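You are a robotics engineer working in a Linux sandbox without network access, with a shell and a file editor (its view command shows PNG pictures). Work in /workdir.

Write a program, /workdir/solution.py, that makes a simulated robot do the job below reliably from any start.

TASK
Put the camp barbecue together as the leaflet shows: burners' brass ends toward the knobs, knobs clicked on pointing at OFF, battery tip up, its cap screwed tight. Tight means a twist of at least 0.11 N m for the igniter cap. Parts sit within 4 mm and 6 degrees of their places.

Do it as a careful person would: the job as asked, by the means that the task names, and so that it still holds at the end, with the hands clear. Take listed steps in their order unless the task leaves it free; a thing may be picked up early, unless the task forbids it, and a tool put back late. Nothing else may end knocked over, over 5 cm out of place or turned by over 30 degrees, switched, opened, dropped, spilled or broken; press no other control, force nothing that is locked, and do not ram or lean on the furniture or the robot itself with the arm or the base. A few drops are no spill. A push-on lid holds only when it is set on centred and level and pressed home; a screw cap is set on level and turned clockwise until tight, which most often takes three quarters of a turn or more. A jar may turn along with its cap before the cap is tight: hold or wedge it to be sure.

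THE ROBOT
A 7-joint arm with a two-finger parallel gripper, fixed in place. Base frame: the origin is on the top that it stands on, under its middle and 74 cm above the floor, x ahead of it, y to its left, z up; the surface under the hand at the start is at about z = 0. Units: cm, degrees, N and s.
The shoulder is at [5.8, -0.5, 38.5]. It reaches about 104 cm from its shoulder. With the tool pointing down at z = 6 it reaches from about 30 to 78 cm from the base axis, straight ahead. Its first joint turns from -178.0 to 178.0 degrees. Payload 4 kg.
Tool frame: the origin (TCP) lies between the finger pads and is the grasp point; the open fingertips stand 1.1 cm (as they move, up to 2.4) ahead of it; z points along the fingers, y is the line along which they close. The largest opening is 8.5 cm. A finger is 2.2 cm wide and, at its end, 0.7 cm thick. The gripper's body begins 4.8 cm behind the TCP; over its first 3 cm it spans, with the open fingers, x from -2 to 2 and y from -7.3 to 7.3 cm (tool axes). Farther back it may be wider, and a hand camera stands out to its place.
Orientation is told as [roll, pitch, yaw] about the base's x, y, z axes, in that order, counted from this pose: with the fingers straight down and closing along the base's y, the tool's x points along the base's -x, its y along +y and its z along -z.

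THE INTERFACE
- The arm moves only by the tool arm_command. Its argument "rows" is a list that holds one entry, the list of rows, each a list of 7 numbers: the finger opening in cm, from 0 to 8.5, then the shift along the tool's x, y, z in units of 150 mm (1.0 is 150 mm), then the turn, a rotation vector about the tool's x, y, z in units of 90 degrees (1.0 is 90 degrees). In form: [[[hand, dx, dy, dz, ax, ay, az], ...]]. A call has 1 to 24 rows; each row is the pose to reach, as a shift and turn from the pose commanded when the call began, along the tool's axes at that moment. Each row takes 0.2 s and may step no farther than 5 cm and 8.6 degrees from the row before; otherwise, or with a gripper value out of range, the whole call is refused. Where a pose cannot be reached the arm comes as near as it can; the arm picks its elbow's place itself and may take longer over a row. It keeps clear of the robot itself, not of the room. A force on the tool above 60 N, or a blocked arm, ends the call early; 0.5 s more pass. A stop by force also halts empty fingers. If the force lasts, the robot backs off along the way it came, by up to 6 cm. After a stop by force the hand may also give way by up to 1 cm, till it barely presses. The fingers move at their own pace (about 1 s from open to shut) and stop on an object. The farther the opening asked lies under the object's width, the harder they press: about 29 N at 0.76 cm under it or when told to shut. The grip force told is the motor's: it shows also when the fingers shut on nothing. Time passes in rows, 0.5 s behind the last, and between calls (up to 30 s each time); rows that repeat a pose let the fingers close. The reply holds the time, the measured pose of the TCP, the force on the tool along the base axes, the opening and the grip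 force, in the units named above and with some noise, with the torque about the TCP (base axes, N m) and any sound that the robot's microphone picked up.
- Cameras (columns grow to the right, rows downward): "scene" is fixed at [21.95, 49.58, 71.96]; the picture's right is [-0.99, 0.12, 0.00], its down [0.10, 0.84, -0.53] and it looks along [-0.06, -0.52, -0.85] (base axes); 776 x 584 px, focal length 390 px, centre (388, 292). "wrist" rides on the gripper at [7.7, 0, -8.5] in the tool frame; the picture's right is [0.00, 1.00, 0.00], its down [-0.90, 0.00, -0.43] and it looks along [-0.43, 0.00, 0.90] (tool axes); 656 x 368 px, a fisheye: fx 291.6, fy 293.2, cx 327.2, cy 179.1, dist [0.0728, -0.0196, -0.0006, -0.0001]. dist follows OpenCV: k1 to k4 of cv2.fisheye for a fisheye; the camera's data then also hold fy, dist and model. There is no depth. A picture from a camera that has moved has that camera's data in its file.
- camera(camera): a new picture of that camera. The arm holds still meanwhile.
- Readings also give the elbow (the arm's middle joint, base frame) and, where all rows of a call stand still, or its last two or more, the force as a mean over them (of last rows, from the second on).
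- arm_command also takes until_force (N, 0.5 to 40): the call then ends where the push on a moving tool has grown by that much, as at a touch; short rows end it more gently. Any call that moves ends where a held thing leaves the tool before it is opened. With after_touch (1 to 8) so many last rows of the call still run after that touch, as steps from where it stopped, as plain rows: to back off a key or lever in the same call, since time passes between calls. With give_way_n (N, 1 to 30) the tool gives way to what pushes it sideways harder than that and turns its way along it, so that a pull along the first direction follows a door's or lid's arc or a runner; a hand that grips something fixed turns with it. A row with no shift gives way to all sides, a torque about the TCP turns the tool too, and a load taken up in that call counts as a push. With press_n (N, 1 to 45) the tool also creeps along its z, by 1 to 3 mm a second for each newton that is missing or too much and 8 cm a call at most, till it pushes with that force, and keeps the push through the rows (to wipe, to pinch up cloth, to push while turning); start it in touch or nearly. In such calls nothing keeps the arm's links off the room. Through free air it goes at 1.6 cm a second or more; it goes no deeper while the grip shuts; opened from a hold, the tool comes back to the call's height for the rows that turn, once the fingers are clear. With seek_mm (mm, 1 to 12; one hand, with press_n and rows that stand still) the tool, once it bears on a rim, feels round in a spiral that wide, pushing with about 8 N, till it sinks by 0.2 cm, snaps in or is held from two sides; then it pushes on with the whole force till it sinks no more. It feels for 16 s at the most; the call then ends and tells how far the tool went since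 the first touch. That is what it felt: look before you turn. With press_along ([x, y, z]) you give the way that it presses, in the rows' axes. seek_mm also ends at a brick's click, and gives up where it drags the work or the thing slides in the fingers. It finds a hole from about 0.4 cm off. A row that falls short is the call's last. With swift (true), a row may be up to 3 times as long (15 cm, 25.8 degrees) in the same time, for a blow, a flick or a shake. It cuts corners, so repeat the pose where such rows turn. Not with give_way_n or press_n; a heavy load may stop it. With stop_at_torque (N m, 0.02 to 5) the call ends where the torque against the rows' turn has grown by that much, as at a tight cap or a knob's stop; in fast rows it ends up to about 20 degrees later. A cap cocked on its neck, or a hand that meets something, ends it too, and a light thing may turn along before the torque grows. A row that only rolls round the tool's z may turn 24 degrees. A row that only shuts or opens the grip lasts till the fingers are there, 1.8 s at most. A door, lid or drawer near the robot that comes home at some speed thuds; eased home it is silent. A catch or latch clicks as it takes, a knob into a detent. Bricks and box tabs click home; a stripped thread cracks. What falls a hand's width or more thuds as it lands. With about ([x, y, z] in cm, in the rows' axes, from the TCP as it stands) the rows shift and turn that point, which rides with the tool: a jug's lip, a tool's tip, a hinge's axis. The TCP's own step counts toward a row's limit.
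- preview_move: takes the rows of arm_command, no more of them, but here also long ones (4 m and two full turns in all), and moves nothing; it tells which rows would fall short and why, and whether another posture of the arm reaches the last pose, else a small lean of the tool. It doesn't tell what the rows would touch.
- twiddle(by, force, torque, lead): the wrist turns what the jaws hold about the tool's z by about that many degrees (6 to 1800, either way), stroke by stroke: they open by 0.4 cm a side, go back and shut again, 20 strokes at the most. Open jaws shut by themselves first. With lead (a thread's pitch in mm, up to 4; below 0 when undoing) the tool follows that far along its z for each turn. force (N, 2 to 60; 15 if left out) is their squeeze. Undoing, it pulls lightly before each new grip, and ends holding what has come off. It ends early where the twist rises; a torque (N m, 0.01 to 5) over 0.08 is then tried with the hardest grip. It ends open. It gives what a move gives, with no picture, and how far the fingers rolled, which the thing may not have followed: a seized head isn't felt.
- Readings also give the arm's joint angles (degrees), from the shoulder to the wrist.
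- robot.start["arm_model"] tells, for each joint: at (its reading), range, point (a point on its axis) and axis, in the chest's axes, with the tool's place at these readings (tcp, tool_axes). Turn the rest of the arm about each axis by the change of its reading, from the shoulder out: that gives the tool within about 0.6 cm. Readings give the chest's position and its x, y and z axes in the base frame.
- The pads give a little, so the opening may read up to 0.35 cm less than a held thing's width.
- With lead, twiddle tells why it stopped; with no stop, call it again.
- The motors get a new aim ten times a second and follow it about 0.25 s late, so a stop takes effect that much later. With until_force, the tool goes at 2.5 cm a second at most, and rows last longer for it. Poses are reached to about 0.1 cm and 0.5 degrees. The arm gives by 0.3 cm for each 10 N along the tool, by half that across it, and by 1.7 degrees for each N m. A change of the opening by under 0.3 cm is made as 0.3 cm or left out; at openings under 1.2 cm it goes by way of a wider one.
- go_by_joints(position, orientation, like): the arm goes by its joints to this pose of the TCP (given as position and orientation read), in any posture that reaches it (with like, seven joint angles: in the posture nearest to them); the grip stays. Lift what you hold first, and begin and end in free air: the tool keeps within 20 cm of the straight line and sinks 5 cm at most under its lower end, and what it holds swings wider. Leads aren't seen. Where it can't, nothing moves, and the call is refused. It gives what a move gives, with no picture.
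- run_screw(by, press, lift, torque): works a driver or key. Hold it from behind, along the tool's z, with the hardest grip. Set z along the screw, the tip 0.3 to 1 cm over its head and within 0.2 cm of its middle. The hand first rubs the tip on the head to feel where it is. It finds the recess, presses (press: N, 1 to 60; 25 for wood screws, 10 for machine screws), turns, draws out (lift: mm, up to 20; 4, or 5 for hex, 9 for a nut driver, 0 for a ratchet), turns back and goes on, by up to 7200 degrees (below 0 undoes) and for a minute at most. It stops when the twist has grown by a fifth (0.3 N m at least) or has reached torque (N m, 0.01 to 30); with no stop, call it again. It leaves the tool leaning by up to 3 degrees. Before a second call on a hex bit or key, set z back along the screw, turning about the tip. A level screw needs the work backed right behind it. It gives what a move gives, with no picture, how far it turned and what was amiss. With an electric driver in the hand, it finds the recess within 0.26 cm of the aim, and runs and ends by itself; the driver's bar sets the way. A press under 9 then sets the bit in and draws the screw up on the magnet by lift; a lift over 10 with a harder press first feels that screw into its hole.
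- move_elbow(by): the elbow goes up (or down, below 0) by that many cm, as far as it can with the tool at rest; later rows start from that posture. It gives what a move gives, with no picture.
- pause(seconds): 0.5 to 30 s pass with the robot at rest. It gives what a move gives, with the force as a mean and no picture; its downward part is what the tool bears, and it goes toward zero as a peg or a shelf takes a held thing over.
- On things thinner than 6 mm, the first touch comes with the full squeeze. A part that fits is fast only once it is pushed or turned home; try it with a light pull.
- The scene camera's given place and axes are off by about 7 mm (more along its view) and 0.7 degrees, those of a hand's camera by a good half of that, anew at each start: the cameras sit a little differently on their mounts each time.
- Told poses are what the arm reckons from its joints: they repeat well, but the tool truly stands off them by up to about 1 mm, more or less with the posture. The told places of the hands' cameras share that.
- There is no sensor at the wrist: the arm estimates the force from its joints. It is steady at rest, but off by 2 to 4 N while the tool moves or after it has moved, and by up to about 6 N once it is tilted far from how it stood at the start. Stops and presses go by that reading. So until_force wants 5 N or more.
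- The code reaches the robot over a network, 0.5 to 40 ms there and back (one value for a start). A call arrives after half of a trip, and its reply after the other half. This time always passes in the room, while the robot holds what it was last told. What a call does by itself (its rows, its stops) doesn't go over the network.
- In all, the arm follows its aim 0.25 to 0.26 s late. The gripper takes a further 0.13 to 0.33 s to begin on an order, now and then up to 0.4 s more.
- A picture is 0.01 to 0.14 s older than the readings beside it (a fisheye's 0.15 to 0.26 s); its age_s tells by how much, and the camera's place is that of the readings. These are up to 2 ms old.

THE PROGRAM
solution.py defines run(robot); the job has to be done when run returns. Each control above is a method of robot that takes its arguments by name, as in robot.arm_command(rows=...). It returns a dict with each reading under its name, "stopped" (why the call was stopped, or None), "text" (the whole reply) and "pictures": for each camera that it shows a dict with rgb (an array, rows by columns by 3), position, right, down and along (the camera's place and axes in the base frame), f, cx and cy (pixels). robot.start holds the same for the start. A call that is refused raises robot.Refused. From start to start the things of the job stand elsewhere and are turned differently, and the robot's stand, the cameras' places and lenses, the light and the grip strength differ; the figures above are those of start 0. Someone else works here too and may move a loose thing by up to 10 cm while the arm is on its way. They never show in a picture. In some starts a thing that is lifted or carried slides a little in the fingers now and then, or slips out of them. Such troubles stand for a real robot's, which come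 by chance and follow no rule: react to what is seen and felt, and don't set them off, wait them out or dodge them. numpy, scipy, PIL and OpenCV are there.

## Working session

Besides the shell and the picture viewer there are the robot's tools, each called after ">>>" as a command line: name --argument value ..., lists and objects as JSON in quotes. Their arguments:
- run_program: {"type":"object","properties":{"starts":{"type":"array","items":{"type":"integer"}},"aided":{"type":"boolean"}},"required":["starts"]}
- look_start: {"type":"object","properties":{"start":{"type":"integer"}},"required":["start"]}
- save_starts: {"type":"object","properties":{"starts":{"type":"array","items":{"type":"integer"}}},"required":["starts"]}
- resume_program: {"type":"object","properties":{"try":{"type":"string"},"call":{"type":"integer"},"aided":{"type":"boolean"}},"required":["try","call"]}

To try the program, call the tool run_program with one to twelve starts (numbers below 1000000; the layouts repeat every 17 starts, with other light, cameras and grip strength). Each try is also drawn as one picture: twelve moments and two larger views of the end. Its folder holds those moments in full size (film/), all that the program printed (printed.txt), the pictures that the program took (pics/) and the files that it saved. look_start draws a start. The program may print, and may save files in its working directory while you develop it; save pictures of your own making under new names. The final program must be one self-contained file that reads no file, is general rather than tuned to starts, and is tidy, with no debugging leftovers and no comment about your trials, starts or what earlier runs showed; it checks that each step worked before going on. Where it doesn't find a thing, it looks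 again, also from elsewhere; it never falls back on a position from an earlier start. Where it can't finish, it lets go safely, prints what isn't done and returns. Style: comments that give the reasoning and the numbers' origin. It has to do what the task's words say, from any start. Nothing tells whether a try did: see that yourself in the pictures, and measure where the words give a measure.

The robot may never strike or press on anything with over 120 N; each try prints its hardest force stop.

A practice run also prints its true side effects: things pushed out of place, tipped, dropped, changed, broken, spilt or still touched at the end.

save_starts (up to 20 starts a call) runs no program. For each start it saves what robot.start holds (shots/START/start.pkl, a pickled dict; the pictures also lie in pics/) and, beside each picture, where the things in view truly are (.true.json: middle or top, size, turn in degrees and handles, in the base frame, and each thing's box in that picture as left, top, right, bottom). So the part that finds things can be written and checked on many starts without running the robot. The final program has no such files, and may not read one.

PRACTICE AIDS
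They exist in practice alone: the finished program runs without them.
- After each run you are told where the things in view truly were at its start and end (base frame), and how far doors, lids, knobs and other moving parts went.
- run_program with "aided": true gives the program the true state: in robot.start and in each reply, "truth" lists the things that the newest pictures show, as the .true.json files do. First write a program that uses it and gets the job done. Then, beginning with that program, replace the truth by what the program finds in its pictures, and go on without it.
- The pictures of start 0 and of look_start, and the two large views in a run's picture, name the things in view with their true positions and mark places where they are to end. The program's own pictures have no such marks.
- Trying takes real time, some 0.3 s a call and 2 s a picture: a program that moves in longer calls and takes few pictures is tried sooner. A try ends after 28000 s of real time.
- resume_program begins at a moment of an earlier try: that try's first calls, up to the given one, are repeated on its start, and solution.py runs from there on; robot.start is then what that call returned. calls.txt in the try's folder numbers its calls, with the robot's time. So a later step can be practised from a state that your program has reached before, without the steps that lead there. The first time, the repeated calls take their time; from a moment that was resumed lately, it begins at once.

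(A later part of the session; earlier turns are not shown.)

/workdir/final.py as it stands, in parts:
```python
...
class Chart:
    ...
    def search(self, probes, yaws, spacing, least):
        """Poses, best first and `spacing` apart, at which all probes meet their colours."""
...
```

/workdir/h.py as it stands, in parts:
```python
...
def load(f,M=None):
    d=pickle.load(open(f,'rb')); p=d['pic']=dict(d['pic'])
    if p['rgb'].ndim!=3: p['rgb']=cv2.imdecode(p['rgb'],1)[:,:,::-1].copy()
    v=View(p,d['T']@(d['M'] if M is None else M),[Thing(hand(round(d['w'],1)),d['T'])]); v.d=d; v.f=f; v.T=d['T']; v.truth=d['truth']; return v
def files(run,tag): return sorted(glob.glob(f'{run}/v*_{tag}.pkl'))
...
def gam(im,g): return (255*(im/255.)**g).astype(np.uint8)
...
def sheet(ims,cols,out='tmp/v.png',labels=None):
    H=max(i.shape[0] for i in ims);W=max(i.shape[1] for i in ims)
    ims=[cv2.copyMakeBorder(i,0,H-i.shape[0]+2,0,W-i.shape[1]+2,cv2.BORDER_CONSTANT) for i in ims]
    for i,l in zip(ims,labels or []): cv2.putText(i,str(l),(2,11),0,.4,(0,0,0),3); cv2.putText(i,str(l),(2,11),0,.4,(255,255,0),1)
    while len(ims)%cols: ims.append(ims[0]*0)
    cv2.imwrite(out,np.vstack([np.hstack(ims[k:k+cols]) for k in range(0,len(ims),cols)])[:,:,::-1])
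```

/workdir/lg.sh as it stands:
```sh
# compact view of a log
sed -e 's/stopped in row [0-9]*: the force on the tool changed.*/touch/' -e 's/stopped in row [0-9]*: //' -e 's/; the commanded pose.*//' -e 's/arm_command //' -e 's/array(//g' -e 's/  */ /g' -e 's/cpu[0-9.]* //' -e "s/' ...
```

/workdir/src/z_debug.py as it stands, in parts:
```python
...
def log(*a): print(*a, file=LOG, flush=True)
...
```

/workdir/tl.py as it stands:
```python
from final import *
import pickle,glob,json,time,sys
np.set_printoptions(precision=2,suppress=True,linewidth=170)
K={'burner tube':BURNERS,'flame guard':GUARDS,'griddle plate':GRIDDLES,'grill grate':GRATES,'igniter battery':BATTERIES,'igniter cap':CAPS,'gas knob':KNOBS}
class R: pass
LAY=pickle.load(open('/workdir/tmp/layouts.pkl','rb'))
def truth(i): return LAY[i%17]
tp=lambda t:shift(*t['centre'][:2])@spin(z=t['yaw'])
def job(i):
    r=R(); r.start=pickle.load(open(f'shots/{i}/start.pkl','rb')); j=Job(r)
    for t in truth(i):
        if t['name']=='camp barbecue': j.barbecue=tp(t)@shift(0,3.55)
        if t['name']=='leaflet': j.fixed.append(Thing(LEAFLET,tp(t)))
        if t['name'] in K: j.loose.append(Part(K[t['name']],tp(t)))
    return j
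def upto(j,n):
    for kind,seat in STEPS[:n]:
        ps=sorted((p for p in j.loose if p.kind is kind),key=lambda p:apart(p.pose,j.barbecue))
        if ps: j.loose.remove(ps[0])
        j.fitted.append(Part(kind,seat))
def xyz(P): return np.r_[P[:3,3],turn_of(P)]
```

>>> run_program --starts '[119,120,121,122,123,124,125,126]' --aided true

```text
start 119: the program ran to its end; ended at 1084 s after 733 calls; force stops 0; side effects: none; picture: runs/031_start119/film.png
truly, at the start (base frame, cm): camp barbecue middle [46.3, -6.5, 5.5], turned 136.0 degrees; burner tube middle [36.9, 20.3, 0.8], turned 131.0 degrees; burner tube middle [45.3, 29.6, 0.8], turned -137.0 degrees; burner tube middle [34.8, 24.6, 0.8], turned 135.0 degrees; flame guard middle [28.4, 29.4, 1.1], turned 129.0 degrees; flame guard middle [22.5, 33.5, 1.1], turned 133.0 degrees; flame guard middle [9.0, 39.8, 1.1], turned -105.0 degrees; griddle plate middle [72.5, -13.8, 1.1], turned 135.0 degrees; grill grate middle [74.5, -27.3, 0.6], turned 129.0 degrees; grill grate middle [85.2, -40.3, 0.6], turned -105.0 degrees; igniter battery middle [25.0, 12.4, 2.5], turned 77.0 degrees; gas knob middle [70.0, -0.4, 1.4], turned 151.0 degrees; gas knob middle [62.5, 6.1, 1.4], turned 121.0 degrees; gas knob middle [58.5, 11.6, 1.4], turned 149.0 degrees; igniter cap middle [51.4, 17.7, 1.5], turned 66.0 degrees; battery block middle [30.1, 9.6, 1.1], turned 135.0 degrees
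truly, at the end (base frame, cm): camp barbecue middle [46.3, -6.5, 5.5], turned 136.0 degrees; burner tube middle [37.5, -2.8, 5.2], turned 136.0 degrees; burner tube middle [50.3, -15.4, 5.2], turned 136.0 degrees; flame guard middle [43.9, -9.0, 7.7], turned 136.0 degrees; flame guard middle [37.4, -2.8, 7.7], turned -44.0 degrees; griddle plate middle [50.4, -15.5, 10.3], turned -44.0 degrees; grill grate middle [43.9, -9.1, 9.8], turned 136.0 degrees; grill grate middle [34.4, -6.6, 10.9], turned -44.0 degrees; igniter battery middle [25.0, 12.4, 2.5], turned 77.0 degrees; gas knob middle [70.0, -0.4, 1.4], turned 151.0 degrees; gas knob middle [62.5, 6.1, 1.4], turned 121.0 degrees; gas knob middle [58.5, 11.6, 1.4], turned 149.0 degrees; igniter cap middle [51.4, 17.7, 1.5], turned 66.0 degrees; leaflet middle [51.8, -52.7, 13.3], turned 124.0 degrees
Looking again, since stopped in row 11: the held thing left the tool; the commanded pose is now the measured one
Looking again, since stopped in row 15: the held thing left the tool; the commanded pose is now the measured one
Looking again, since no grate is to be seen
Looking again, since no grate is to be seen
Looking again, since no grate is to be seen
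Looking again, since no grate is to be seen
Looking again, since no grate is to be seen
Looking again, since no grate is to be seen
Looking again, since no grate is to be seen
Looking again, since no grate is to be seen
Not done: grate, battery, igniter cap, knob, knob, knob

start 120: the program ran to its end; ended at 984 s after 693 calls; force stops 0; side effects: cb plate2 is still touched; picture: runs/031_start120/film.png
truly, at the start (base frame, cm): camp barbecue middle [49.2, -3.7, 5.5], turned 132.0 degrees; burner tube middle [43.3, 20.1, 0.8], turned 142.0 degrees; burner tube middle [41.2, 25.3, 0.8], turned 134.0 degrees; burner tube middle [34.9, 25.9, 0.8], turned 131.0 degrees; flame guard middle [30.8, 31.6, 1.1], turned 137.0 degrees; flame guard middle [18.9, 36.0, 1.1], turned 105.0 degrees; flame guard middle [12.4, 46.0, 1.1], turned 128.0 degrees; griddle plate middle [75.4, -12.4, 1.1], turned 135.0 degrees; grill grate middle [84.2, -19.6, 0.6], turned 138.0 degrees; grill grate middle [95.5, -28.7, 0.6], turned -40.0 degrees; igniter battery middle [36.1, 11.3, 2.5], turned -150.0 degrees; gas knob middle [74.1, 4.6, 1.4], turned -33.0 degrees; gas knob middle [67.6, 10.2, 1.4], turned 131.0 degrees; gas knob middle [55.0, 16.2, 1.4], turned -27.0 degrees; igniter cap middle [61.6, 20.4, 1.5], turned 159.0 degrees; battery block middle [33.6, 13.1, 1.1], turned 135.0 degrees
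truly, at the end (base frame, cm): camp barbecue middle [49.2, -3.7, 5.5], turned 132.0 degrees; burner tube middle [46.6, -6.2, 5.2], turned 132.0 degrees; burner tube middle [52.6, -12.8, 5.2], turned 132.0 degrees; flame guard middle [52.7, -12.9, 7.7], turned 132.0 degrees; flame guard middle [46.6, -6.1, 7.7], turned 132.0 degrees; flame guard middle [40.6, 0.6, 7.7], turned 132.0 degrees; griddle plate middle [52.6, -13.0, 10.3], turned -48.0 degrees; grill grate middle [58.7, -5.6, 11.0], turned 138.0 degrees; grill grate middle [46.9, -5.9, 31.3], turned -47.0 degrees; igniter battery middle [36.1, 11.3, 2.5], turned -150.0 degrees; gas knob middle [74.1, 4.6, 1.4], turned -33.0 degrees; gas knob middle [67.6, 10.2, 1.4], turned 131.0 degrees; gas knob middle [55.0, 16.2, 1.4], turned -27.0 degrees; igniter cap middle [61.6, 20.4, 1.5], turned 159.0 degrees; battery block middle [33.6, 13.1, 1.1], turned 135.0 degrees
Looking again, since stopped in row 2: the held thing left the tool; the commanded pose is now the measured one
Looking again, since the grate does not go into its seat
Looking again, since stopped in row 4: the held thing left the tool; the commanded pose is now the measured one
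Looking again, since the grate does not go into its seat
Looking again, since a place is out of reach
Looking again, since a place is out of reach
Looking again, since a place is out of reach
Looking again, since a place is out of reach
Not done: grate, grate, battery, igniter cap, knob, knob, knob
The hand may not be clear, since a place is out of reach

start 121: the program ran to its end; ended at 1682 s after 1040 calls; force stops 0; side effects: cb knob2 is still touched; picture: runs/031_start121/film.png
truly, at the start (base frame, cm): camp barbecue middle [48.3, -4.5, 5.5], turned 133.0 degrees; burner tube middle [42.5, 19.6, 0.8], turned 141.0 degrees; burner tube middle [37.7, 21.7, 0.8], turned 134.0 degrees; burner tube middle [37.2, 26.6, 0.8], turned 134.0 degrees; flame guard middle [26.4, 25.7, 1.1], turned 146.0 degrees; flame guard middle [21.3, 34.5, 1.1], turned 136.0 degrees; flame guard middle [14.5, 45.4, 1.1], turned 73.0 degrees; griddle plate middle [71.6, -16.1, 1.1], turned 132.0 degrees; grill grate middle [80.5, -25.7, 0.6], turned 139.0 degrees; grill grate middle [87.6, -44.4, 0.6], turned -155.0 degrees; igniter battery middle [26.5, 2.3, 2.5], turned 112.0 degrees; gas knob middle [72.7, -2.0, 1.4], turned 75.0 degrees; gas knob middle [64.6, 5.3, 1.4], turned -69.0 degrees; gas knob middle [57.7, 11.1, 1.4], turned -65.0 degrees; igniter cap middle [54.7, 16.5, 1.5], turned 31.0 degrees; leaflet middle [54.7, -51.7, 13.3], turned 134.0 degrees
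truly, at the end (base frame, cm): camp barbecue middle [48.3, -5.3, 5.5], turned 130.0 degrees; burner tube middle [39.8, -0.8, 5.2], turned 130.0 degrees; burner tube middle [45.6, -7.7, 5.2], turned 130.0 degrees; flame guard middle [45.6, -7.7, 7.7], turned 130.0 degrees; flame guard middle [39.8, -0.8, 7.7], turned 130.0 degrees; griddle plate middle [51.5, -14.6, 10.3], turned -50.0 degrees; grill grate middle [45.6, -7.6, 9.8], turned 130.0 degrees; grill grate middle [39.8, -0.7, 9.8], turned 130.0 degrees; gas knob middle [62.3, -7.3, 11.2], turned 130.0 degrees; gas knob middle [64.7, 5.3, 1.3], turned -69.0 degrees; gas knob middle [62.1, -7.4, 16.2], turned 130.0 degrees; igniter cap middle [48.9, 8.6, 11.2], turned 58.0 degrees; battery block middle [30.1, 9.5, 1.1], turned 135.0 degrees
Looking again, since the burner does not go into its seat
Looking again, since the arm fell short of its aim
Looking again, since the arm fell short of its aim
Looking again, since the arm fell short of its aim
Looking again, since the arm fell short of its aim
Looking again, since the arm fell short of its aim
Looking again, since the arm fell short of its aim
Looking again, since the arm fell short of its aim
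Looking again, since the arm fell short of its aim
Looking again, since the arm fell short of its aim
Looking again, since the arm fell short of its aim
Not done: knob, knob, knob
The hand may not be clear, since the arm fell short of its aim

start 122: the program ran to its end; ended at 1512 s after 893 calls; force stops 0; side effects: none; picture: runs/031_start122/film.png
truly, at the start (base frame, cm): camp barbecue middle [47.1, 1.8, 5.5], turned 135.0 degrees; burner tube middle [39.9, 24.1, 0.8], turned 133.0 degrees; burner tube middle [37.7, 28.8, 0.8], turned 134.0 degrees; burner tube middle [30.8, 29.6, 0.8], turned 145.0 degrees; flame guard middle [21.9, 31.7, 1.1], turned 144.0 degrees; flame guard middle [6.8, 40.5, 1.1], turned 14.0 degrees; flame guard middle [17.7, 55.1, 1.1], turned 59.0 degrees; griddle plate middle [67.9, -10.4, 1.1], turned 132.0 degrees; grill grate middle [78.6, -23.6, 0.6], turned 134.0 degrees; grill grate middle [94.8, -29.7, 0.6], turned -19.0 degrees; igniter battery middle [26.5, 10.5, 2.5], turned 179.0 degrees; gas knob middle [69.4, 5.5, 1.4], turned 152.0 degrees; gas knob middle [63.4, 14.8, 1.4], turned 18.0 degrees; gas knob middle [55.6, 17.0, 1.4], turned 130.0 degrees; igniter cap middle [48.6, 23.7, 1.5], turned 124.0 degrees; battery block middle [30.0, 16.6, 1.1], turned 135.0 degrees
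truly, at the end (base frame, cm): camp barbecue middle [47.1, 1.8, 5.5], turned 135.0 degrees; burner tube middle [38.2, 5.7, 5.2], turned 135.0 degrees; flame guard middle [44.5, -0.7, 7.7], turned -45.0 degrees; flame guard middle [38.3, 5.7, 7.7], turned 135.0 degrees; griddle plate middle [51.0, -7.1, 10.3], turned -45.0 degrees; grill grate middle [44.7, -0.7, 9.8], turned 135.0 degrees; grill grate middle [38.2, 5.7, 9.8], turned -45.0 degrees; gas knob middle [37.7, 28.8, 1.4], turned -37.0 degrees; gas knob middle [62.9, 18.0, 1.4], turned 0.0 degrees; gas knob middle [61.2, 1.1, 11.2], turned 135.0 degrees; igniter cap middle [46.5, 15.8, 11.2], turned 127.0 degrees; leaflet middle [53.9, -41.7, 13.3], turned 138.0 degrees
Looking again, since the arm fell short of its aim
Looking again, since the arm fell short of its aim
Looking again, since the arm fell short of its aim
Looking again, since the arm fell short of its aim
Looking again, since the arm fell short of its aim
Looking again, since the arm fell short of its aim
Looking again, since the arm fell short of its aim
Not done: knob, knob, knob

start 123: the program ran to its end; ended at 1661 s after 1015 calls; force stops 0; side effects: none; picture: runs/031_start123/film.png
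truly, at the start (base frame, cm): camp barbecue middle [47.1, 1.8, 5.5], turned 135.0 degrees; burner tube middle [43.7, 26.8, 0.8], turned 136.0 degrees; burner tube middle [35.7, 27.2, 0.8], turned 131.0 degrees; burner tube middle [34.1, 33.3, 0.8], turned 142.0 degrees; flame guard middle [29.8, 37.5, 1.1], turned 134.0 degrees; flame guard middle [20.8, 44.5, 1.1], turned 138.0 degrees; flame guard middle [7.7, 51.7, 1.1], turned -26.0 degrees; griddle plate middle [72.5, -6.7, 1.1], turned 135.0 degrees; grill grate middle [76.2, -20.8, 0.6], turned -53.0 degrees; grill grate middle [90.3, -36.3, 0.6], turned -67.0 degrees; igniter battery middle [24.5, 22.0, 2.5], turned -56.0 degrees; gas knob middle [68.6, 4.8, 1.4], turned 102.0 degrees; gas knob middle [63.5, 12.9, 1.4], turned -119.0 degrees; gas knob middle [62.2, 19.7, 1.4], turned 128.0 degrees; igniter cap middle [53.5, 19.8, 1.5], turned -70.0 degrees; battery block middle [30.1, 16.6, 1.1], turned 135.0 degrees
truly, at the end (base frame, cm): camp barbecue middle [47.1, 1.8, 5.5], turned 135.0 degrees; flame guard middle [44.6, -0.7, 7.7], turned 135.0 degrees; flame guard middle [38.1, 5.6, 7.7], turned -45.0 degrees; griddle plate middle [51.0, -7.0, 10.3], turned -45.0 degrees; grill grate middle [44.6, -0.7, 9.8], turned -45.0 degrees; grill grate middle [38.2, 5.7, 9.8], turned -45.0 degrees; gas knob middle [56.6, 5.7, 11.2], turned 135.0 degrees; gas knob middle [63.7, 6.8, 1.4], turned -111.0 degrees; gas knob middle [61.2, 1.1, 11.2], turned 135.0 degrees; igniter cap middle [46.5, 15.8, 11.2], turned -68.0 degrees; battery block middle [30.1, 16.6, 1.1], turned 135.0 degrees; leaflet middle [60.2, -42.8, 13.3], turned 131.0 degrees
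Looking again, since the barbecue has moved
Looking again, since the arm fell short of its aim
Looking again, since the arm fell short of its aim
Looking again, since the fingers did not close on the knob
Looking again, since there is no room for the fingers at the knob
Looking again, since there is no room for the fingers at the knob
Looking again, since there is no room for the fingers at the knob
Looking again, since there is no room for the fingers at the knob
Looking again, since there is no room for the fingers at the knob
Looking again, since there is no room for the fingers at the knob
Looking again, since there is no room for the fingers at the knob
Not done: knob, knob

start 124: the program ran to its end; ended at 1052 s after 660 calls; force stops 0; side effects: none; picture: runs/031_start124/film.png
truly, at the start (base frame, cm): camp barbecue middle [39.6, -6.0, 5.5], turned 134.0 degrees; burner tube middle [35.9, 19.3, 0.8], turned 131.0 degrees; burner tube middle [31.5, 22.2, 0.8], turned 132.0 degrees; burner tube middle [26.7, 24.8, 0.8], turned 139.0 degrees; flame guard middle [20.5, 27.5, 1.1], turned 142.0 degrees; flame guard middle [5.8, 29.7, 1.1], turned 130.0 degrees; flame guard middle [4.5, 45.3, 1.1], turned -20.0 degrees; griddle plate middle [66.8, -12.9, 1.1], turned 141.0 degrees; grill grate middle [74.6, -23.5, 0.6], turned 144.0 degrees; grill grate middle [86.2, -40.9, 0.6], turned -177.0 degrees; igniter battery middle [14.1, 0.0, 2.5], turned 59.0 degrees; gas knob middle [63.1, -0.1, 1.4], turned 170.0 degrees; gas knob middle [54.1, 9.4, 1.4], turned 89.0 degrees; gas knob middle [48.6, 14.8, 1.4], turned 32.0 degrees; igniter cap middle [46.1, 19.8, 1.5], turned -46.0 degrees
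truly, at the end (base frame, cm): camp barbecue middle [39.6, -6.0, 5.5], turned 134.0 degrees; flame guard middle [30.8, -2.0, 7.7], turned 134.0 degrees; flame guard middle [37.1, -8.4, 7.7], turned -46.0 degrees; griddle plate middle [43.3, -14.9, 10.3], turned -46.0 degrees; grill grate middle [37.1, -8.4, 9.8], turned 134.0 degrees; grill grate middle [30.8, -1.9, 9.8], turned -46.0 degrees; gas knob middle [44.7, 2.4, 11.2], turned 133.0 degrees; gas knob middle [53.7, -7.0, 11.2], turned 134.0 degrees; gas knob middle [49.2, -2.3, 11.2], turned 133.0 degrees; igniter cap middle [39.3, 8.0, 11.2], turned -88.0 degrees; battery block middle [23.0, 9.6, 1.1], turned 135.0 degrees
Looking again, since the fingers did not close on the griddle
Looking again, since no griddle is to be seen
Looking again, since the battery is no longer where it lay
The barbecue is put together.

start 125: the program ran to its end; ended at 1077 s after 725 calls; force stops 0; side effects: none; picture: runs/031_start125/film.png
truly, at the start (base frame, cm): camp barbecue middle [45.6, 0.3, 5.5], turned 133.0 degrees; burner tube middle [41.5, 25.9, 0.8], turned 134.0 degrees; burner tube middle [38.3, 29.7, 0.8], turned 135.0 degrees; burner tube middle [32.6, 32.0, 0.8], turned 126.0 degrees; flame guard middle [28.1, 36.7, 1.1], turned 137.0 degrees; flame guard middle [21.4, 41.3, 1.1], turned 129.0 degrees; flame guard middle [17.4, 55.4, 1.1], turned 49.0 degrees; griddle plate middle [71.1, -7.4, 1.1], turned 135.0 degrees; grill grate middle [77.2, -18.2, 0.6], turned -50.0 degrees; grill grate middle [93.8, -26.0, 0.6], turned -125.0 degrees; igniter battery middle [26.3, 11.6, 2.5], turned 5.0 degrees; gas knob middle [68.5, 11.1, 1.4], turned 78.0 degrees; gas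 knob middle [60.4, 12.1, 1.4], turned -139.0 degrees; gas knob middle [58.5, 17.6, 1.4], turned 130.0 degrees; igniter cap middle [55.3, 22.6, 1.5], turned -137.0 degrees; battery block middle [30.0, 16.6, 1.1], turned 135.0 degrees
truly, at the end (base frame, cm): camp barbecue middle [45.6, 0.3, 5.5], turned 133.0 degrees; burner tube middle [36.9, 4.5, 5.2], turned 132.0 degrees; flame guard middle [43.0, -2.1, 7.7], turned 133.0 degrees; flame guard middle [36.9, 4.4, 7.7], turned 133.0 degrees; griddle plate middle [49.1, -8.8, 10.3], turned -47.0 degrees; grill grate middle [43.1, -2.2, 9.8], turned -47.0 degrees; grill grate middle [33.6, 1.3, 10.4], turned -48.0 degrees; igniter battery middle [26.3, 11.6, 2.5], turned 5.0 degrees; gas knob middle [68.5, 11.1, 1.4], turned 78.0 degrees; gas knob middle [60.4, 12.1, 1.4], turned -139.0 degrees; gas knob middle [58.5, 17.6, 1.4], turned 130.0 degrees; igniter cap middle [55.3, 22.6, 1.5], turned -137.0 degrees; leaflet middle [60.8, -43.4, 13.3], turned 144.0 degrees
Looking again, since the fingers met something on their way to the grate
Looking again, since stopped in row 9: the held thing left the tool; the commanded pose is now the measured one
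Looking again, since no grate is to be seen
Looking again, since no grate is to be seen
Looking again, since no grate is to be seen
Looking again, since no grate is to be seen
Looking again, since no grate is to be seen
Looking again, since no grate is to be seen
Looking again, since no grate is to be seen
Looking again, since no grate is to be seen
Not done: grate, battery, igniter cap, knob, knob, knob

start 126: the program ran to its end; ended at 857 s after 557 calls; force stops 0; side effects: none; picture: runs/031_start126/film.png
truly, at the start (base frame, cm): camp barbecue middle [46.1, -6.7, 5.5], turned 136.0 degrees; burner tube middle [38.3, 17.9, 0.8], turned 141.0 degrees; burner tube middle [40.0, 33.5, 0.8], turned -143.0 degrees; burner tube middle [28.6, 18.1, 0.8], turned -57.0 degrees; flame guard middle [25.9, 26.8, 1.1], turned 142.0 degrees; flame guard middle [24.0, 34.7, 1.1], turned 135.0 degrees; flame guard middle [8.9, 41.1, 1.1], turned 116.0 degrees; griddle plate middle [67.3, -19.8, 1.1], turned 139.0 degrees; grill grate middle [82.0, -24.6, 0.6], turned 133.0 degrees; grill grate middle [88.2, -37.5, 0.6], turned 150.0 degrees; igniter battery middle [24.4, 5.8, 2.5], turned 155.0 degrees; gas knob middle [68.3, -4.5, 1.4], turned 153.0 degrees; gas knob middle [65.5, 5.8, 1.4], turned 103.0 degrees; gas knob middle [55.3, 12.0, 1.4], turned 180.0 degrees; igniter cap middle [47.8, 17.1, 1.5], turned -95.0 degrees; leaflet middle [66.6, -49.8, 13.3], turned 132.0 degrees
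truly, at the end (base frame, cm): camp barbecue middle [46.1, -6.7, 5.5], turned 136.0 degrees; flame guard middle [43.5, -9.4, 7.7], turned 136.0 degrees; flame guard middle [37.1, -3.0, 7.7], turned 136.0 degrees; griddle plate middle [50.2, -15.6, 10.3], turned -44.0 degrees; grill grate middle [43.6, -9.3, 9.8], turned 136.0 degrees; grill grate middle [37.2, -3.1, 9.8], turned 136.0 degrees; gas knob middle [50.9, 1.9, 11.2], turned 136.0 degrees; gas knob middle [55.6, -2.6, 11.2], turned 136.0 degrees; gas knob middle [60.3, -7.2, 11.2], turned 136.0 degrees; igniter cap middle [45.3, 7.3, 11.2], turned -61.0 degrees; battery block middle [30.1, 9.6, 1.1], turned 135.0 degrees
The barbecue is put together.
```

```bash
cd /workdir; sh lg.sh runs/031_start121 200 | grep -n -m3 "SETBACK"; sh lg.sh runs/031_start121 200 | awk '/===== 11/{f=1} f' | head -40; echo ------; sh lg.sh runs/031_start122 200 | awk '/===== 11/{f=1} f' | head -40
```

```text
61:!! SETBACK install 137 the burner does not go into its seat [ 52.17 -13.15 14.91] 2.2
268:!! SETBACK install 664 the arm fell short of its aim [62.55 -5.67 15.79] 2.2
281:!! SETBACK install 730 the arm fell short of its aim [62.15 -4.79 16.34] 1.29
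 install #637 t1013 ===== 11
 plan #637 t1013 ('knob', [-14.9, -22.8, -57.2]), 'w1.2 at[0. 0.] yaw90 tilt0', [-10.5, -13. , 9.8, 0. , 0. , 0. ]))
 inspect #640 t1017 knob [-14.9 -22.9 -57.8] TRUE
 plan #640 t1017 ('knob', [-14.9, -22.9, -57.8]), 'w1.2 at[0. 0.] yaw90 tilt0', [-10.5, -13. , 9.8, 0. , 0. , 0. ]))
 descend #647 t1026 -0.04 [0.5, -1.9, 1.6]
 truth v99 gas knob [-0.1 -0.02 -0.03] tilt 0
 fit measure_held [-0. 0. 0.01 -0. -0. 0. ] 0.39
 take #652 t1030 1.22 21.9
 truth v100 gas knob [-0.04 -0.01 -0.04] tilt 0
 fit measure_held [ 0. 0. 0. -0. 0. 0.] 0.29
 fit track_barbecue [-0.04 0.04 -0.01] 0.37
 660 {uf: 6} [62.51, -5.68, 14.41] 1.22 touch
 661 {uf: 6} [62.54, -5.66, 13.62] 1.22 touch
 descend #661 t1042 0.13 [-1.0, -1.4, -0.4]
 662 {'press_n': 22} [62.48, -5.64, 13.48] 1.22 snap 
!! SETBACK install 664 the arm fell short of its aim [62.55 -5.67 15.79] 2.2
 withdraw #668 t1051 cpu0.0
 fit measure_barbecue [ 0.05 0.53 -0.61 0.12 0.05 -0.04 0.04 -0.26 0.58] 0.44
 measure_barbecue #686 t1082 [ 45.77 -6.98 0. 0. 0. 132.99] [-0.1 -0.08 -0.4 -0.39 -0.38 0.54]
 TRUTH er tube[-9. 0.1 5.2]y0t0 er tube[8.9 0.1 5.2]y0t0 er tube[-0. -0. 5.2]y0t0 e guard[-9.1 -0. 7.7]y0t0 e guard[-0. -0. 7.7]y0t0 e guard[8.9 0.1 7.7]y0t0 e plate[-9.1 -0. 10.3]y-180t0 l grate[ 0. 
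 survey #707 t1108 knob[ -3.9 -22.2 157.7] knob[ 5.1 -21. 161.2] knob1[ -14.5 35.1 -105.3] [-38.4 24.3 0. ]
 plan #707 t1108 ('knob', [ 5.1, -21. , 161.2]), 'w1.2 at[0. 0.] yaw-90 tilt0', [-10.5, -13. , 9.8, 0. , 0. , 0. ]))
 inspect #716 t1133 knob [ 5. -21.1 161.2] TRUE
 plan #716 t1133 ('knob', [ 5. , -21.1, 161.2]), 'w1.2 at[0. 0.] yaw-90 tilt0', [-10.5, -13. , 9.8, 0. , 0. , 0. ]))
 descend #723 t1146 -0.01 [0.8, -2.3, 0.7]
 truth v115 gas knob [-0.05 -0.06 0. ] tilt 1
 fit measure_held [-0. 0. 0.03 -0. 0.01 -0. ] 0.41
 take #728 t1150 1.22 22.0
!! SETBACK install 730 the arm fell short of its aim [62.15 -4.79 16.34] 1.29
!! SETBACK withdraw 732 the arm fell short of its aim [62.34 -5.85 20.12] 1.25
 739 {uf: 6} [57.87, 11.16, 3.76] 1.22 touch
 descend #739 t1177 0.04 [1.3, -1.7, 1.8]
 withdraw #742 t1181 cpu0.3
 fit measure_barbecue [ 0.11 0.59 0.73 -0.07 -0.05 0.03 -0.09 0.14 0.12] 0.43
 measure_barbecue #761 t1216 [ 45.59 -7.64 0. 0. 0. 129.72] [-0.17 -0.13 -0.37 -0.48 -0.24 0.66]
 TRUTH er tube[-9. 0.1 5.2]y0t0 er tube[9. 0.1 5.2]y0t0 er tube[-0.1 0. 5.2]y0t0 e guard[-9.1 -0.1 7.7]y0t0 e guard[-0.1 0. 7.7]y0t0 e guard[9. 0.1 7.7]y0t0 e plate[-9.1 -0.1 10.3]y-180t0 l grate[ 0. 
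 survey #779 t1238 knob[ 6.7 -21.3 162.9] knob[ -2.3 -23. 161.6] knob1[ 54.3 -25.3 -89. ] [-39.8 22.3 6. ]
 plan #779 t1238 ('knob', [ -2.3, -23. , 161.6]), 'w1.2 at[0. 0.] yaw-90 tilt0', [-10.5, -13. , 9.8, 0. , 0. , 0. ]))
 inspect #788 t1262 knob [ -2.2 -23. 160.6] TRUE
 plan #788 t1262 ('knob', [ -2.2, -23. , 160.6]), 'w1.2 at[0. 0.] yaw-90 tilt0', [-10.5, -13. , 9.8, 0. , 0. , 0. ]))
------
 install #444 t748 ===== 11
 plan #444 t748 ('knob', [ 4.7, -20.2, -6.3]), 'w1.2 at[0. 0.] yaw90 tilt0', [-10.5, -13. , 9.8, 0. , 0. , 0. ]))
 inspect #448 t755 knob [ 4.7 -20.2 -6.4] TRUE
 plan #448 t755 ('knob', [ 4.7, -20.2, -6.4]), 'w1.2 at[0. 0.] yaw90 tilt0', [-10.5, -13. , 9.8, 0. , 0. , 0. ]))
 descend #455 t763 0.04 [-2.7, 4.1, 1.4]
 truth v65 gas knob [ 0.1 0.1 -0.04] tilt 0
 fit measure_held [ 0. -0. 0.09 0. 0.03 0. ] 0.28
 take #460 t768 1.19 37.9
 truth v66 gas knob [-0.02 0.09 -0.11] tilt 0
 fit measure_held [ 0. -0. 0.02 0. -0. 0. ] 0.23
 fit track_barbecue [-0.01 0. -0.01] 0.32
 467 {uf: 6} [61.19, 1.22, 13.67] 1.19 touch
 descend #467 t778 0.03 [0.9, 2.6, 2.2]
 468 {'press_n': 22} [61.15, 1.19, 13.54] 1.19 snap 
!! SETBACK install 470 the arm fell short of its aim [61.15 1.16 15.96] 2.2
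 withdraw #474 t787 cpu0.0
 fit measure_barbecue [ 0.03 0.54 -0.39 0.07 0.04 -0.01 -0.02 -0.17 0.39] 0.44
 measure_barbecue #491 t818 [ 44.47 -0.65 0. 0. 0. 134.8 ] [ 0.22 -0.1 0.24 0.29 -0.49 0.37]
 TRUTH er tube[ 8.9 -0. 5.2]y0t0 er tube[-9. -0.1 5.2]y0t0 er tube[-0.1 -0.1 5.2]y0t0 e guard[-9.2 -0.1 7.7]y0t0 e guard[-0.1 0. 7.7]y-180t0 e guard[ 8.9 -0.1 7.7]y0t0 e plate[-9.2 -0.1 10.3]y-180t0 l
 survey #512 t843 knob[-13.1 -22. 15.3] knob[ -2.3 -24.2 -117.8] knob4[ 70.3 -25.3 1.9] [-35.8 22.6 2. ]
 plan #512 t843 ('knob', [ -2.3, -24.2, -117.8]), 'w1.2 at[0. 0.] yaw90 tilt0', [-10.5, -13. , 9.8, 0. , 0. , 0. ]))
 inspect #522 t871 knob [ -2.2 -24.4 -116.1] TRUE
 plan #522 t871 ('knob', [ -2.2, -24.4, -116.1]), 'w1.2 at[0. 0.] yaw90 tilt0', [-10.5, -13. , 9.8, 0. , 0. , 0. ]))
 descend #529 t881 0.03 [-0.5, 2.1, 2.2]
 truth v81 gas knob [ 0.16 -0.1 -0.03] tilt 0
 fit measure_held [ 0. -0. 0.08 0. 0.04 -0. ] 0.34
 take #534 t886 1.19 38.2
 truth v82 gas knob [ 0.05 0.08 -0.06] tilt 0
 fit measure_held [ 0. 0. 0.02 -0. 0. -0. ] 0.18
 fit track_barbecue [ 0.04 -0.07 0.01] 0.33
!! SETBACK install 540 the arm fell short of its aim [61.12 1.18 16.23] 1.19
!! SETBACK withdraw 542 the arm fell short of its aim [61.1 1.16 18.64] 1.19
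 548 {uf: 6} [63.26, 15.04, 3.71] 1.19 touch
 descend #548 t910 -0.13 [-2.4, 1.3, -0.2]
 withdraw #551 t914 cpu0.3
 fit measure_barbecue [-0.04 0.48 0.59 -0.1 0.01 -0. 0.07 0.24 -0.54] 0.46
 measure_barbecue #568 t944 [ 44.51 -0.67 0. 0. 0. 135.4 ] [ 0.13 -0.09 0.24 0.36 -0.24 -0.17]
 TRUTH er tube[ 9. -0.1 5.2]y-0t0 er tube[-9. 0. 5.2]y-0t0 er tube[-0. -0.1 5.2]y-0t0 e guard[-9.1 0. 7.7]y-0t0 e guard[-0. 0. 7.7]y180t0 e guard[ 8.9 -0.2 7.7]y-0t0 e plate[-9.1 0. 10.3]y180t0 l grat
 survey #586 t967 knob[ -2.5 -24.2 -113.7] knob3[ -13.5 -22. -108. ] knob4[ 70.3 -26.8 -177.7] [-35.5 22.6 2. ]
 plan #586 t967 ('knob', [ -2.5, -24.2, -113.7]), 'w1.2 at[0. 0.] yaw-90 tilt0', [-10.5, -13. , 9.8, 0. , 0. , 0. ]))
```

```bash
cd /workdir; grep -E "^(66[0-5]) " runs/031_start121/err.txt; for s in 119 120 125; do echo "--- $s"; sh lg.sh runs/031_start$s 230 | awk '/===== 7/{f=1} f' | grep -v -E "fit measure_barb|measure_barbecue #|withdraw #|TRUTH" | head -34 | sed -e 's/TRUE.*//' | cut -c1-140; done
```

```text
660 follow descend [ 0.  -0.  -0.6] err [0. 0. 0.] [-0.  0. -0.] [-10  51  -7  79   7  51  45] 1039.9 T
661 follow descend [ 0.   0.  -0.8] err [0. 0. 0.] [-0.  0. -0.] [-10  52  -7  79   7  50  44] 1042.0 T
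662 follow press [-0.1  0.  -0.1] err [0. 0. 0.] [-0. -0. -0.] [-10  52  -7  79   7  50  44] 1043.8 T
663 grip let_go [0. 0. 0.] err [ 0.    0.   -0.01] [ 0.   0.  -0.1] [-10  52  -7  79   7  50  44] 1045.3 
665 rest withdraw [0. 0. 0.] err [-0.01 -0.03 -0.03] [ 0.   0.  -0.1] [-10  50  -7  78   6  52  45] 1047.7 
--- 119
 install #330 t486 ===== 7
 plan #330 t486 ('grate', [-34.7, -8.1, 173.1]), 'w4.64 at[-0. -0.2] yaw90 tilt8', [ 0. , 0. , 9.1, 0. , 0. , 180. ]))
 inspect #333 t490 grate [-34.7 -8.2 173.1] 
 plan #333 t490 ('grate', [-34.7, -8.2, 173.1]), 'w4.64 at[-0. -0.2] yaw90 tilt8', [ 0. , 0. , 9.1, 0. , 0. , 180. ]))
 descend #340 t500 0.08 [3.2, -1.7, 1.9]
 truth v56 grill grate [-0.01 0.11 0.03] tilt 0
 fit measure_held [ 0.01 0. -0.03 -0.22 0.02 -0.16] 0.64
 take #345 t505 4.64 36.0
 truth v57 grill grate [ 0.11 0.07 -0.1 ] tilt 0
 fit measure_held [-0. -0. 0. -0.03 0. -0.03] 0.38
 fit track_barbecue [-0.01 0.02 0.02] 0.3
 355 {uf: 6} [43.88, -9.2, 11.56] 4.64 touch
 descend #355 t521 0.02 [2.4, -3.2, -3.0]
 truth v58 grill grate [0.04 0.11 0. 0.04] tilt 0
 fit check_seat [-0. 0.04 0.02 0.34 0.15 0.05] 0.21
 install #361 t527 ===== 8
 plan #361 t527 None
 plan #361 t527 None
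 drag #371 t548 [ 63.73 -27.41 6.37]
 survey #394 t578 grate[-34.2 -1.8 119. ] [-35.8 26.2 -12. ]
 install #394 t578 ===== 8
 plan #394 t578 ('grate', [-34.2, -1.8, 119. ]), 'w4.64 at[0. 0.] yaw90 tilt0', [ 9. , 0. , 9.1, 0. , 0. , 180. ]))
 inspect #398 t590 grate [-34.2 -1.8 119. ] 
 plan #398 t590 ('grate', [-34.2, -1.8, 119. ]), 'w4.64 at[0. 0.] yaw90 tilt0', [ 9. , 0. , 9.1, 0. , 0. , 180. ]))
 descend #405 t598 0.1 [5.1, -0.3, 4.4]
 truth v67 grill grate [-0.03 0.05 -0.04] tilt 0
 fit measure_held [-0.1 0.01 -0.04 -0.11 0.2 -0.16] 0.69
 take #410 t604 4.64 36.2
 412 {} [34.24, -6.3, 15.17] 3.43 the held thing left the tool
!! SETBACK install 412 the held thing left the tool
 survey #453 t671 [-35.8 25.9 -12. ]
!! SETBACK install 453 no grate is to be seen [ 67.37 -27.99 29.99] 8.52
 survey #491 t728 [-35.6 26.1 -12.3]
!! SETBACK install 491 no grate is to be seen [ 80.23 -31.94 30. ] 8.52
--- 120
 install #267 t408 ===== 7
 plan #267 t408 None
 plan #267 t408 None
 274 {uf: 6} [80.85, -19.42, 3.53] 0.0 touch
 drag #276 t427 [ 71.44 -15.96 6.57]
 survey #299 t459 grate[-26.5 -14.3 6.8] grate[-49.6 -21.1 7.4] [-46. 7.8 -0. ]
 install #299 t459 ===== 7
 plan #299 t459 ('grate', [-26.5, -14.3, 6.8]), 'w4.64 at[0. 0.] yaw90 tilt0', [0. , 0. , 9.1, 0. , 0. , 0. ]))
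 inspect #302 t466 grate [-26.5 -14.3 6.7] 
 plan #302 t466 ('grate', [-26.5, -14.3, 6.7]), 'w4.64 at[0. 0.] yaw90 tilt0', [0. , 0. , 9.1, 0. , 0. , 0. ]))
 307 {uf: 7} [75.18, -16.13, 2.55] 5.33 touch
 descend #307 t474 0.25 [-0.5, 1.9, 3.3]
 truth v48 grill grate [-0.12 -0. -0.04] tilt 0
 fit measure_held [-0. 0.01 0.01 -0.18 -0.01 0.22] 0.71
 take #312 t479 4.63 27.7
 314 {} [56.7, -5.4, 15.82] 2.47 the held thing left the tool
!! SETBACK install 314 the held thing left the tool
 survey #357 t550 grate[-49.6 -21. 7.2] [-46. 7.8 0. ]
 plan #357 t550 None
 plan #357 t550 None
 drag #365 t569 [ 71.62 -16.2 6.43]
 survey #388 t600 grate[-26.7 -14. 9. ] [-46. 7.8 0. ]
 install #388 t600 ===== 7
 plan #388 t600 ('grate', [-26.7, -14. , 9. ]), 'w4.64 at[0. 0.] yaw-90 tilt0', [0. , 0. , 9.1, 0. , 0. , 0. ]))
 inspect #392 t611 grate [-26.6 -14.1 9. ] 
 plan #392 t611 ('grate', [-26.6, -14.1, 9. ]), 'w4.64 at[0. 0.] yaw-90 tilt0', [0. , 0. , 9.1, 0. , 0. , 0. ]))
 descend #399 t619 0.03 [-1.5, 1.7, 2.0]
 truth v68 grill grate [0.05 0.02 0. ] tilt 0
 fit measure_held [ 0.02 0.03 -0.02 -0.08 -0.13 -0.09] 0.69
 take #404 t624 4.63 28.0
 truth v69 grill grate [0.06 0.01 0.04] tilt 0
 fit measure_held [-0. 0. -0. 0.06 0. -0.02] 0.37
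 fit track_barbecue [-0.04 0.06 0.01] 0.32
 413 {uf: 7} [46.84, -6.13, 14.06] 4.75 touch
--- 125
 install #271 t406 ===== 7
 plan #271 t406 ('grate', [-34.8, -14.6, 177.5]), 'w4.64 at[-0. -0.2] yaw90 tilt8', [ 0. , 0. , 9.1, 0. , 0. , 180. ]))
 inspect #274 t411 grate [-34.8 -14.7 177.5] 
 plan #274 t411 ('grate', [-34.8, -14.7, 177.5]), 'w4.64 at[-0. -0.2] yaw90 tilt8', [ 0. , 0. , 9.1, 0. , 0. , 180. ]))
 280 {uf: 7} [76.97, -18.31, 3.29] 5.28 touch
 281 {uf: 6} [77.03, -18.34, 3.3] 5.28 touch
 descend #281 t420 0.87 [-1.2, 1.0, 0.3]
!! SETBACK take 281 the fingers met something on their way to the grate [ 77.03 -18.34 3.3 ] 5.28
 survey #322 t477 grate[-34.5 -22.3 177.4] grate[-51.9 -21.3 102. ] [-42.4 15. 10. ]
 plan #322 t477 ('grate', [-34.5, -22.3, 177.4]), 'w4.64 at[-0. -0.3] yaw90 tilt16', [ 0. , 0. , 9.1, 0. , 0. , 180. ]))
 inspect #326 t487 grate [-34.5 -22.4 177.3] 
 plan #326 t487 ('grate', [-34.5, -22.4, 177.3]), 'w4.64 at[-0. -0.3] yaw90 tilt16', [ 0. , 0. , 9.1, 0. , 0. , 180. ]))
 descend #333 t496 0.02 [-1.6, 0.7, 1.8]
 truth v53 grill grate [ 0.17 0.08 -0.01] tilt 0
 fit measure_held [ 0.09 0.02 0.01 0.01 -0.56 0.1 ] 0.6
 take #338 t501 4.64 31.2
 truth v54 grill grate [-0.01 0.04 -0.08] tilt 0
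 fit measure_held [-0.01 0. 0. 0.01 0. 0. ] 0.34
 fit track_barbecue [-0.08 0.02 0. ] 0.14
 348 {uf: 6} [42.91, -2.34, 11.7] 4.64 touch
 descend #348 t518 -0.03 [0.3, 2.8, -4.2]
 truth v55 grill grate [ -0.09 0.13 0. -179.37] tilt 0
 fit check_seat [-0.13 0.07 -0.01 0.16 -0.06 0.17] 0.21
 install #354 t524 ===== 8
 plan #354 t524 None
 plan #354 t524 None
 drag #364 t545 [ 66.83 -12.19 6.35]
 survey #387 t574 grate[-29.5 -14.6 104.9] [-42.7 15. 10. ]
 install #387 t574 ===== 8
 plan #387 t574 ('grate', [-29.5, -14.6, 104.9]), 'w4.64 at[0. 0.] yaw90 tilt0', [ 9. , 0. , 9.1, 0. , 0. , 180. ]))
 inspect #391 t583 grate [-29.5 -14.7 104.9] 
 plan #391 t583 ('grate', [-29.5, -14.7, 104.9]), 'w4.64 at[0. 0.] yaw90 tilt0', [ 9. , 0. , 9.1, 0. , 0. , 180. ]))
 397 {uf: 7} [73.76, -13.96, 2.51] 5.31 touch
 descend #397 t592 0.21 [-2.9, 1.5, 2.6]
```

```bash
cd /workdir; cat > tmp/slips.py <<'E'
import glob,re,sys
for f in sorted(glob.glob('runs/*/log.txt')):
    L=open(f).read().split('\n'); takes=sum('take #' in l for l in L)
    for i,l in enumerate(L):
        if 'left the tool' in l and 'SETBACK' not in l or 'slipped out' in l:
            tk=[x for x in L[:i] if 'take #' in x][-1:]; pl=[x for x in L[:i] if 'plan #' in x and 'None' not in x][-1:]
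            m=re.search(r"\('([a-z ]+)'",pl[0]) if pl else None
            print(f[5:-8],m and m.group(1),'|',tk and re.sub(r' +',' ',tk[0]),'|',re.sub(r' +',' ',l).replace('arm_command','').replace('stopped in','')[:70])
E
python tmp/slips.py | cut -c1-150; grep -E "^(41[0-3]) " runs/031_start119/err.txt; grep -E "^ *41[0-3]" runs/031_start119/calls.txt | cut -c1-200
```

```text
021_start5 flame guard |  take #172 t241 cpu0.1 4.41 25.1 |  174  {} [42.4, 5.45, 16.39] 2.12  row 7: the held thing left the tool
021_start5 flame guard |  take #234 t344 cpu0.1 4.41 24.3 |  386  {} [49.62, 14.29, 5.85] 3.15  row 4: the held thing left the too
021_start5 flame guard |  take #448 t684 cpu0.2 4.33 24.1 |  457  {'until_force': 7} [32.45, -0.59, 11.11] 0.21  row 5: the held t
026_start103 burner | [] |  50  {} [34.87, 25.96, 6.22] 0.0  row 4: the held thing left the tool;
026_start105 burner |  take #117 t167 cpu0.1 2.18 43.3 |  118  {} [43.27, 26.12, 14.91] 0.0  row 6: the held thing left the too
026_start112 flame guard |  take #188 t279 cpu0.1 4.4 42.0 |  189  {} [15.98, 32.93, 15.91] 3.16 thud  row 8: the held thing left t
026_start117 flame guard |  take #114 t150 cpu0.1 2.21 33.7 |  144  {} [29.17, 36.55, 5.88] 0.0  row 1: the held thing left the tool
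026_start118 grate |  take #255 t399 cpu0.1 0.36 24.7 |  315  {} [72.32, -13.19, 5.72] 3.47  row 4: the held thing left the to
026_start118 grate |  take #374 t570 cpu0.1 4.65 27.4 |  375  {} [72.51, -13.27, 13.8] 2.83  row 4: the held thing left the to
028_start7 burner |  take #168 t267 cpu0.1 2.21 27.1 |  171  {} [28.49, 18.28, 6.39] 0.0  row 5: the held thing left the tool
030_start11 burner |  take #152 t231 cpu0.1 2.2 36.6 |  153  {} [38.22, 29.33, 13.64] 0.0  row 5: the held thing left the too
030_start11 burner |  take #227 t366 cpu0.1 2.2 35.6 |  228  {} [37.99, 29.67, 11.84] 0.0  row 4: the held thing left the too
031_start119 flame guard |  take #213 t303 cpu0.1 4.4 35.6 |  214  {} [19.1, 36.18, 14.93] 2.81 thud  row 11: the held thing left t
031_start119 grate |  take #410 t604 cpu0.1 4.64 36.2 |  412  {} [34.24, -6.3, 15.17] 3.43  row 15: the held thing left the to
031_start120 grate |  take #312 t479 cpu0.1 4.63 27.7 |  314  {} [56.7, -5.4, 15.82] 2.47  row 2: the held thing left the tool
031_start120 grate |  take #404 t624 cpu0.1 4.63 28.0 |  542  {} [74.66, -16.92, 5.96] 3.48  row 4: the held thing left the to
031_start125 grate |  take #402 t596 cpu0.1 4.64 31.6 |  405  {} [33.44, 1.48, 15.8] 2.62  row 9: the held thing left the tool
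410 follow take [0. 0. 0.] err [ 0.05 -0.06 -0.06] [-0.1 -0.3 -0.1] [ -25   79    6   30   -6   71 -167] 604.2 
413 rest withdraw [0. 0. 0.] err [-0.01  0.   -0.01] [-0.   0.1  0. ] [ -18   27   -7  135   10   18 -132] 613.5 
410 604.2 s arm_command
411 608.9 s arm_command
412 612.4 s arm_command
413 613.5 s pause
```

```bash
cd /workdir; cat > tmp/q.py <<'E'
import sys; sys.path.insert(0,'.')
from h import *
ims=[]
for r,k in (('031_start119',2),('031_start120',1),('031_start125',2)):
    fs=files('runs/'+r,'measure_barbecue')
    ims+=[gam(load(f).picture['rgb'],0.7) for f in (fs[4*k],fs[4*k+2])]
sheet(ims,2)
E
python tmp/q.py
```

```text
(no output)
```

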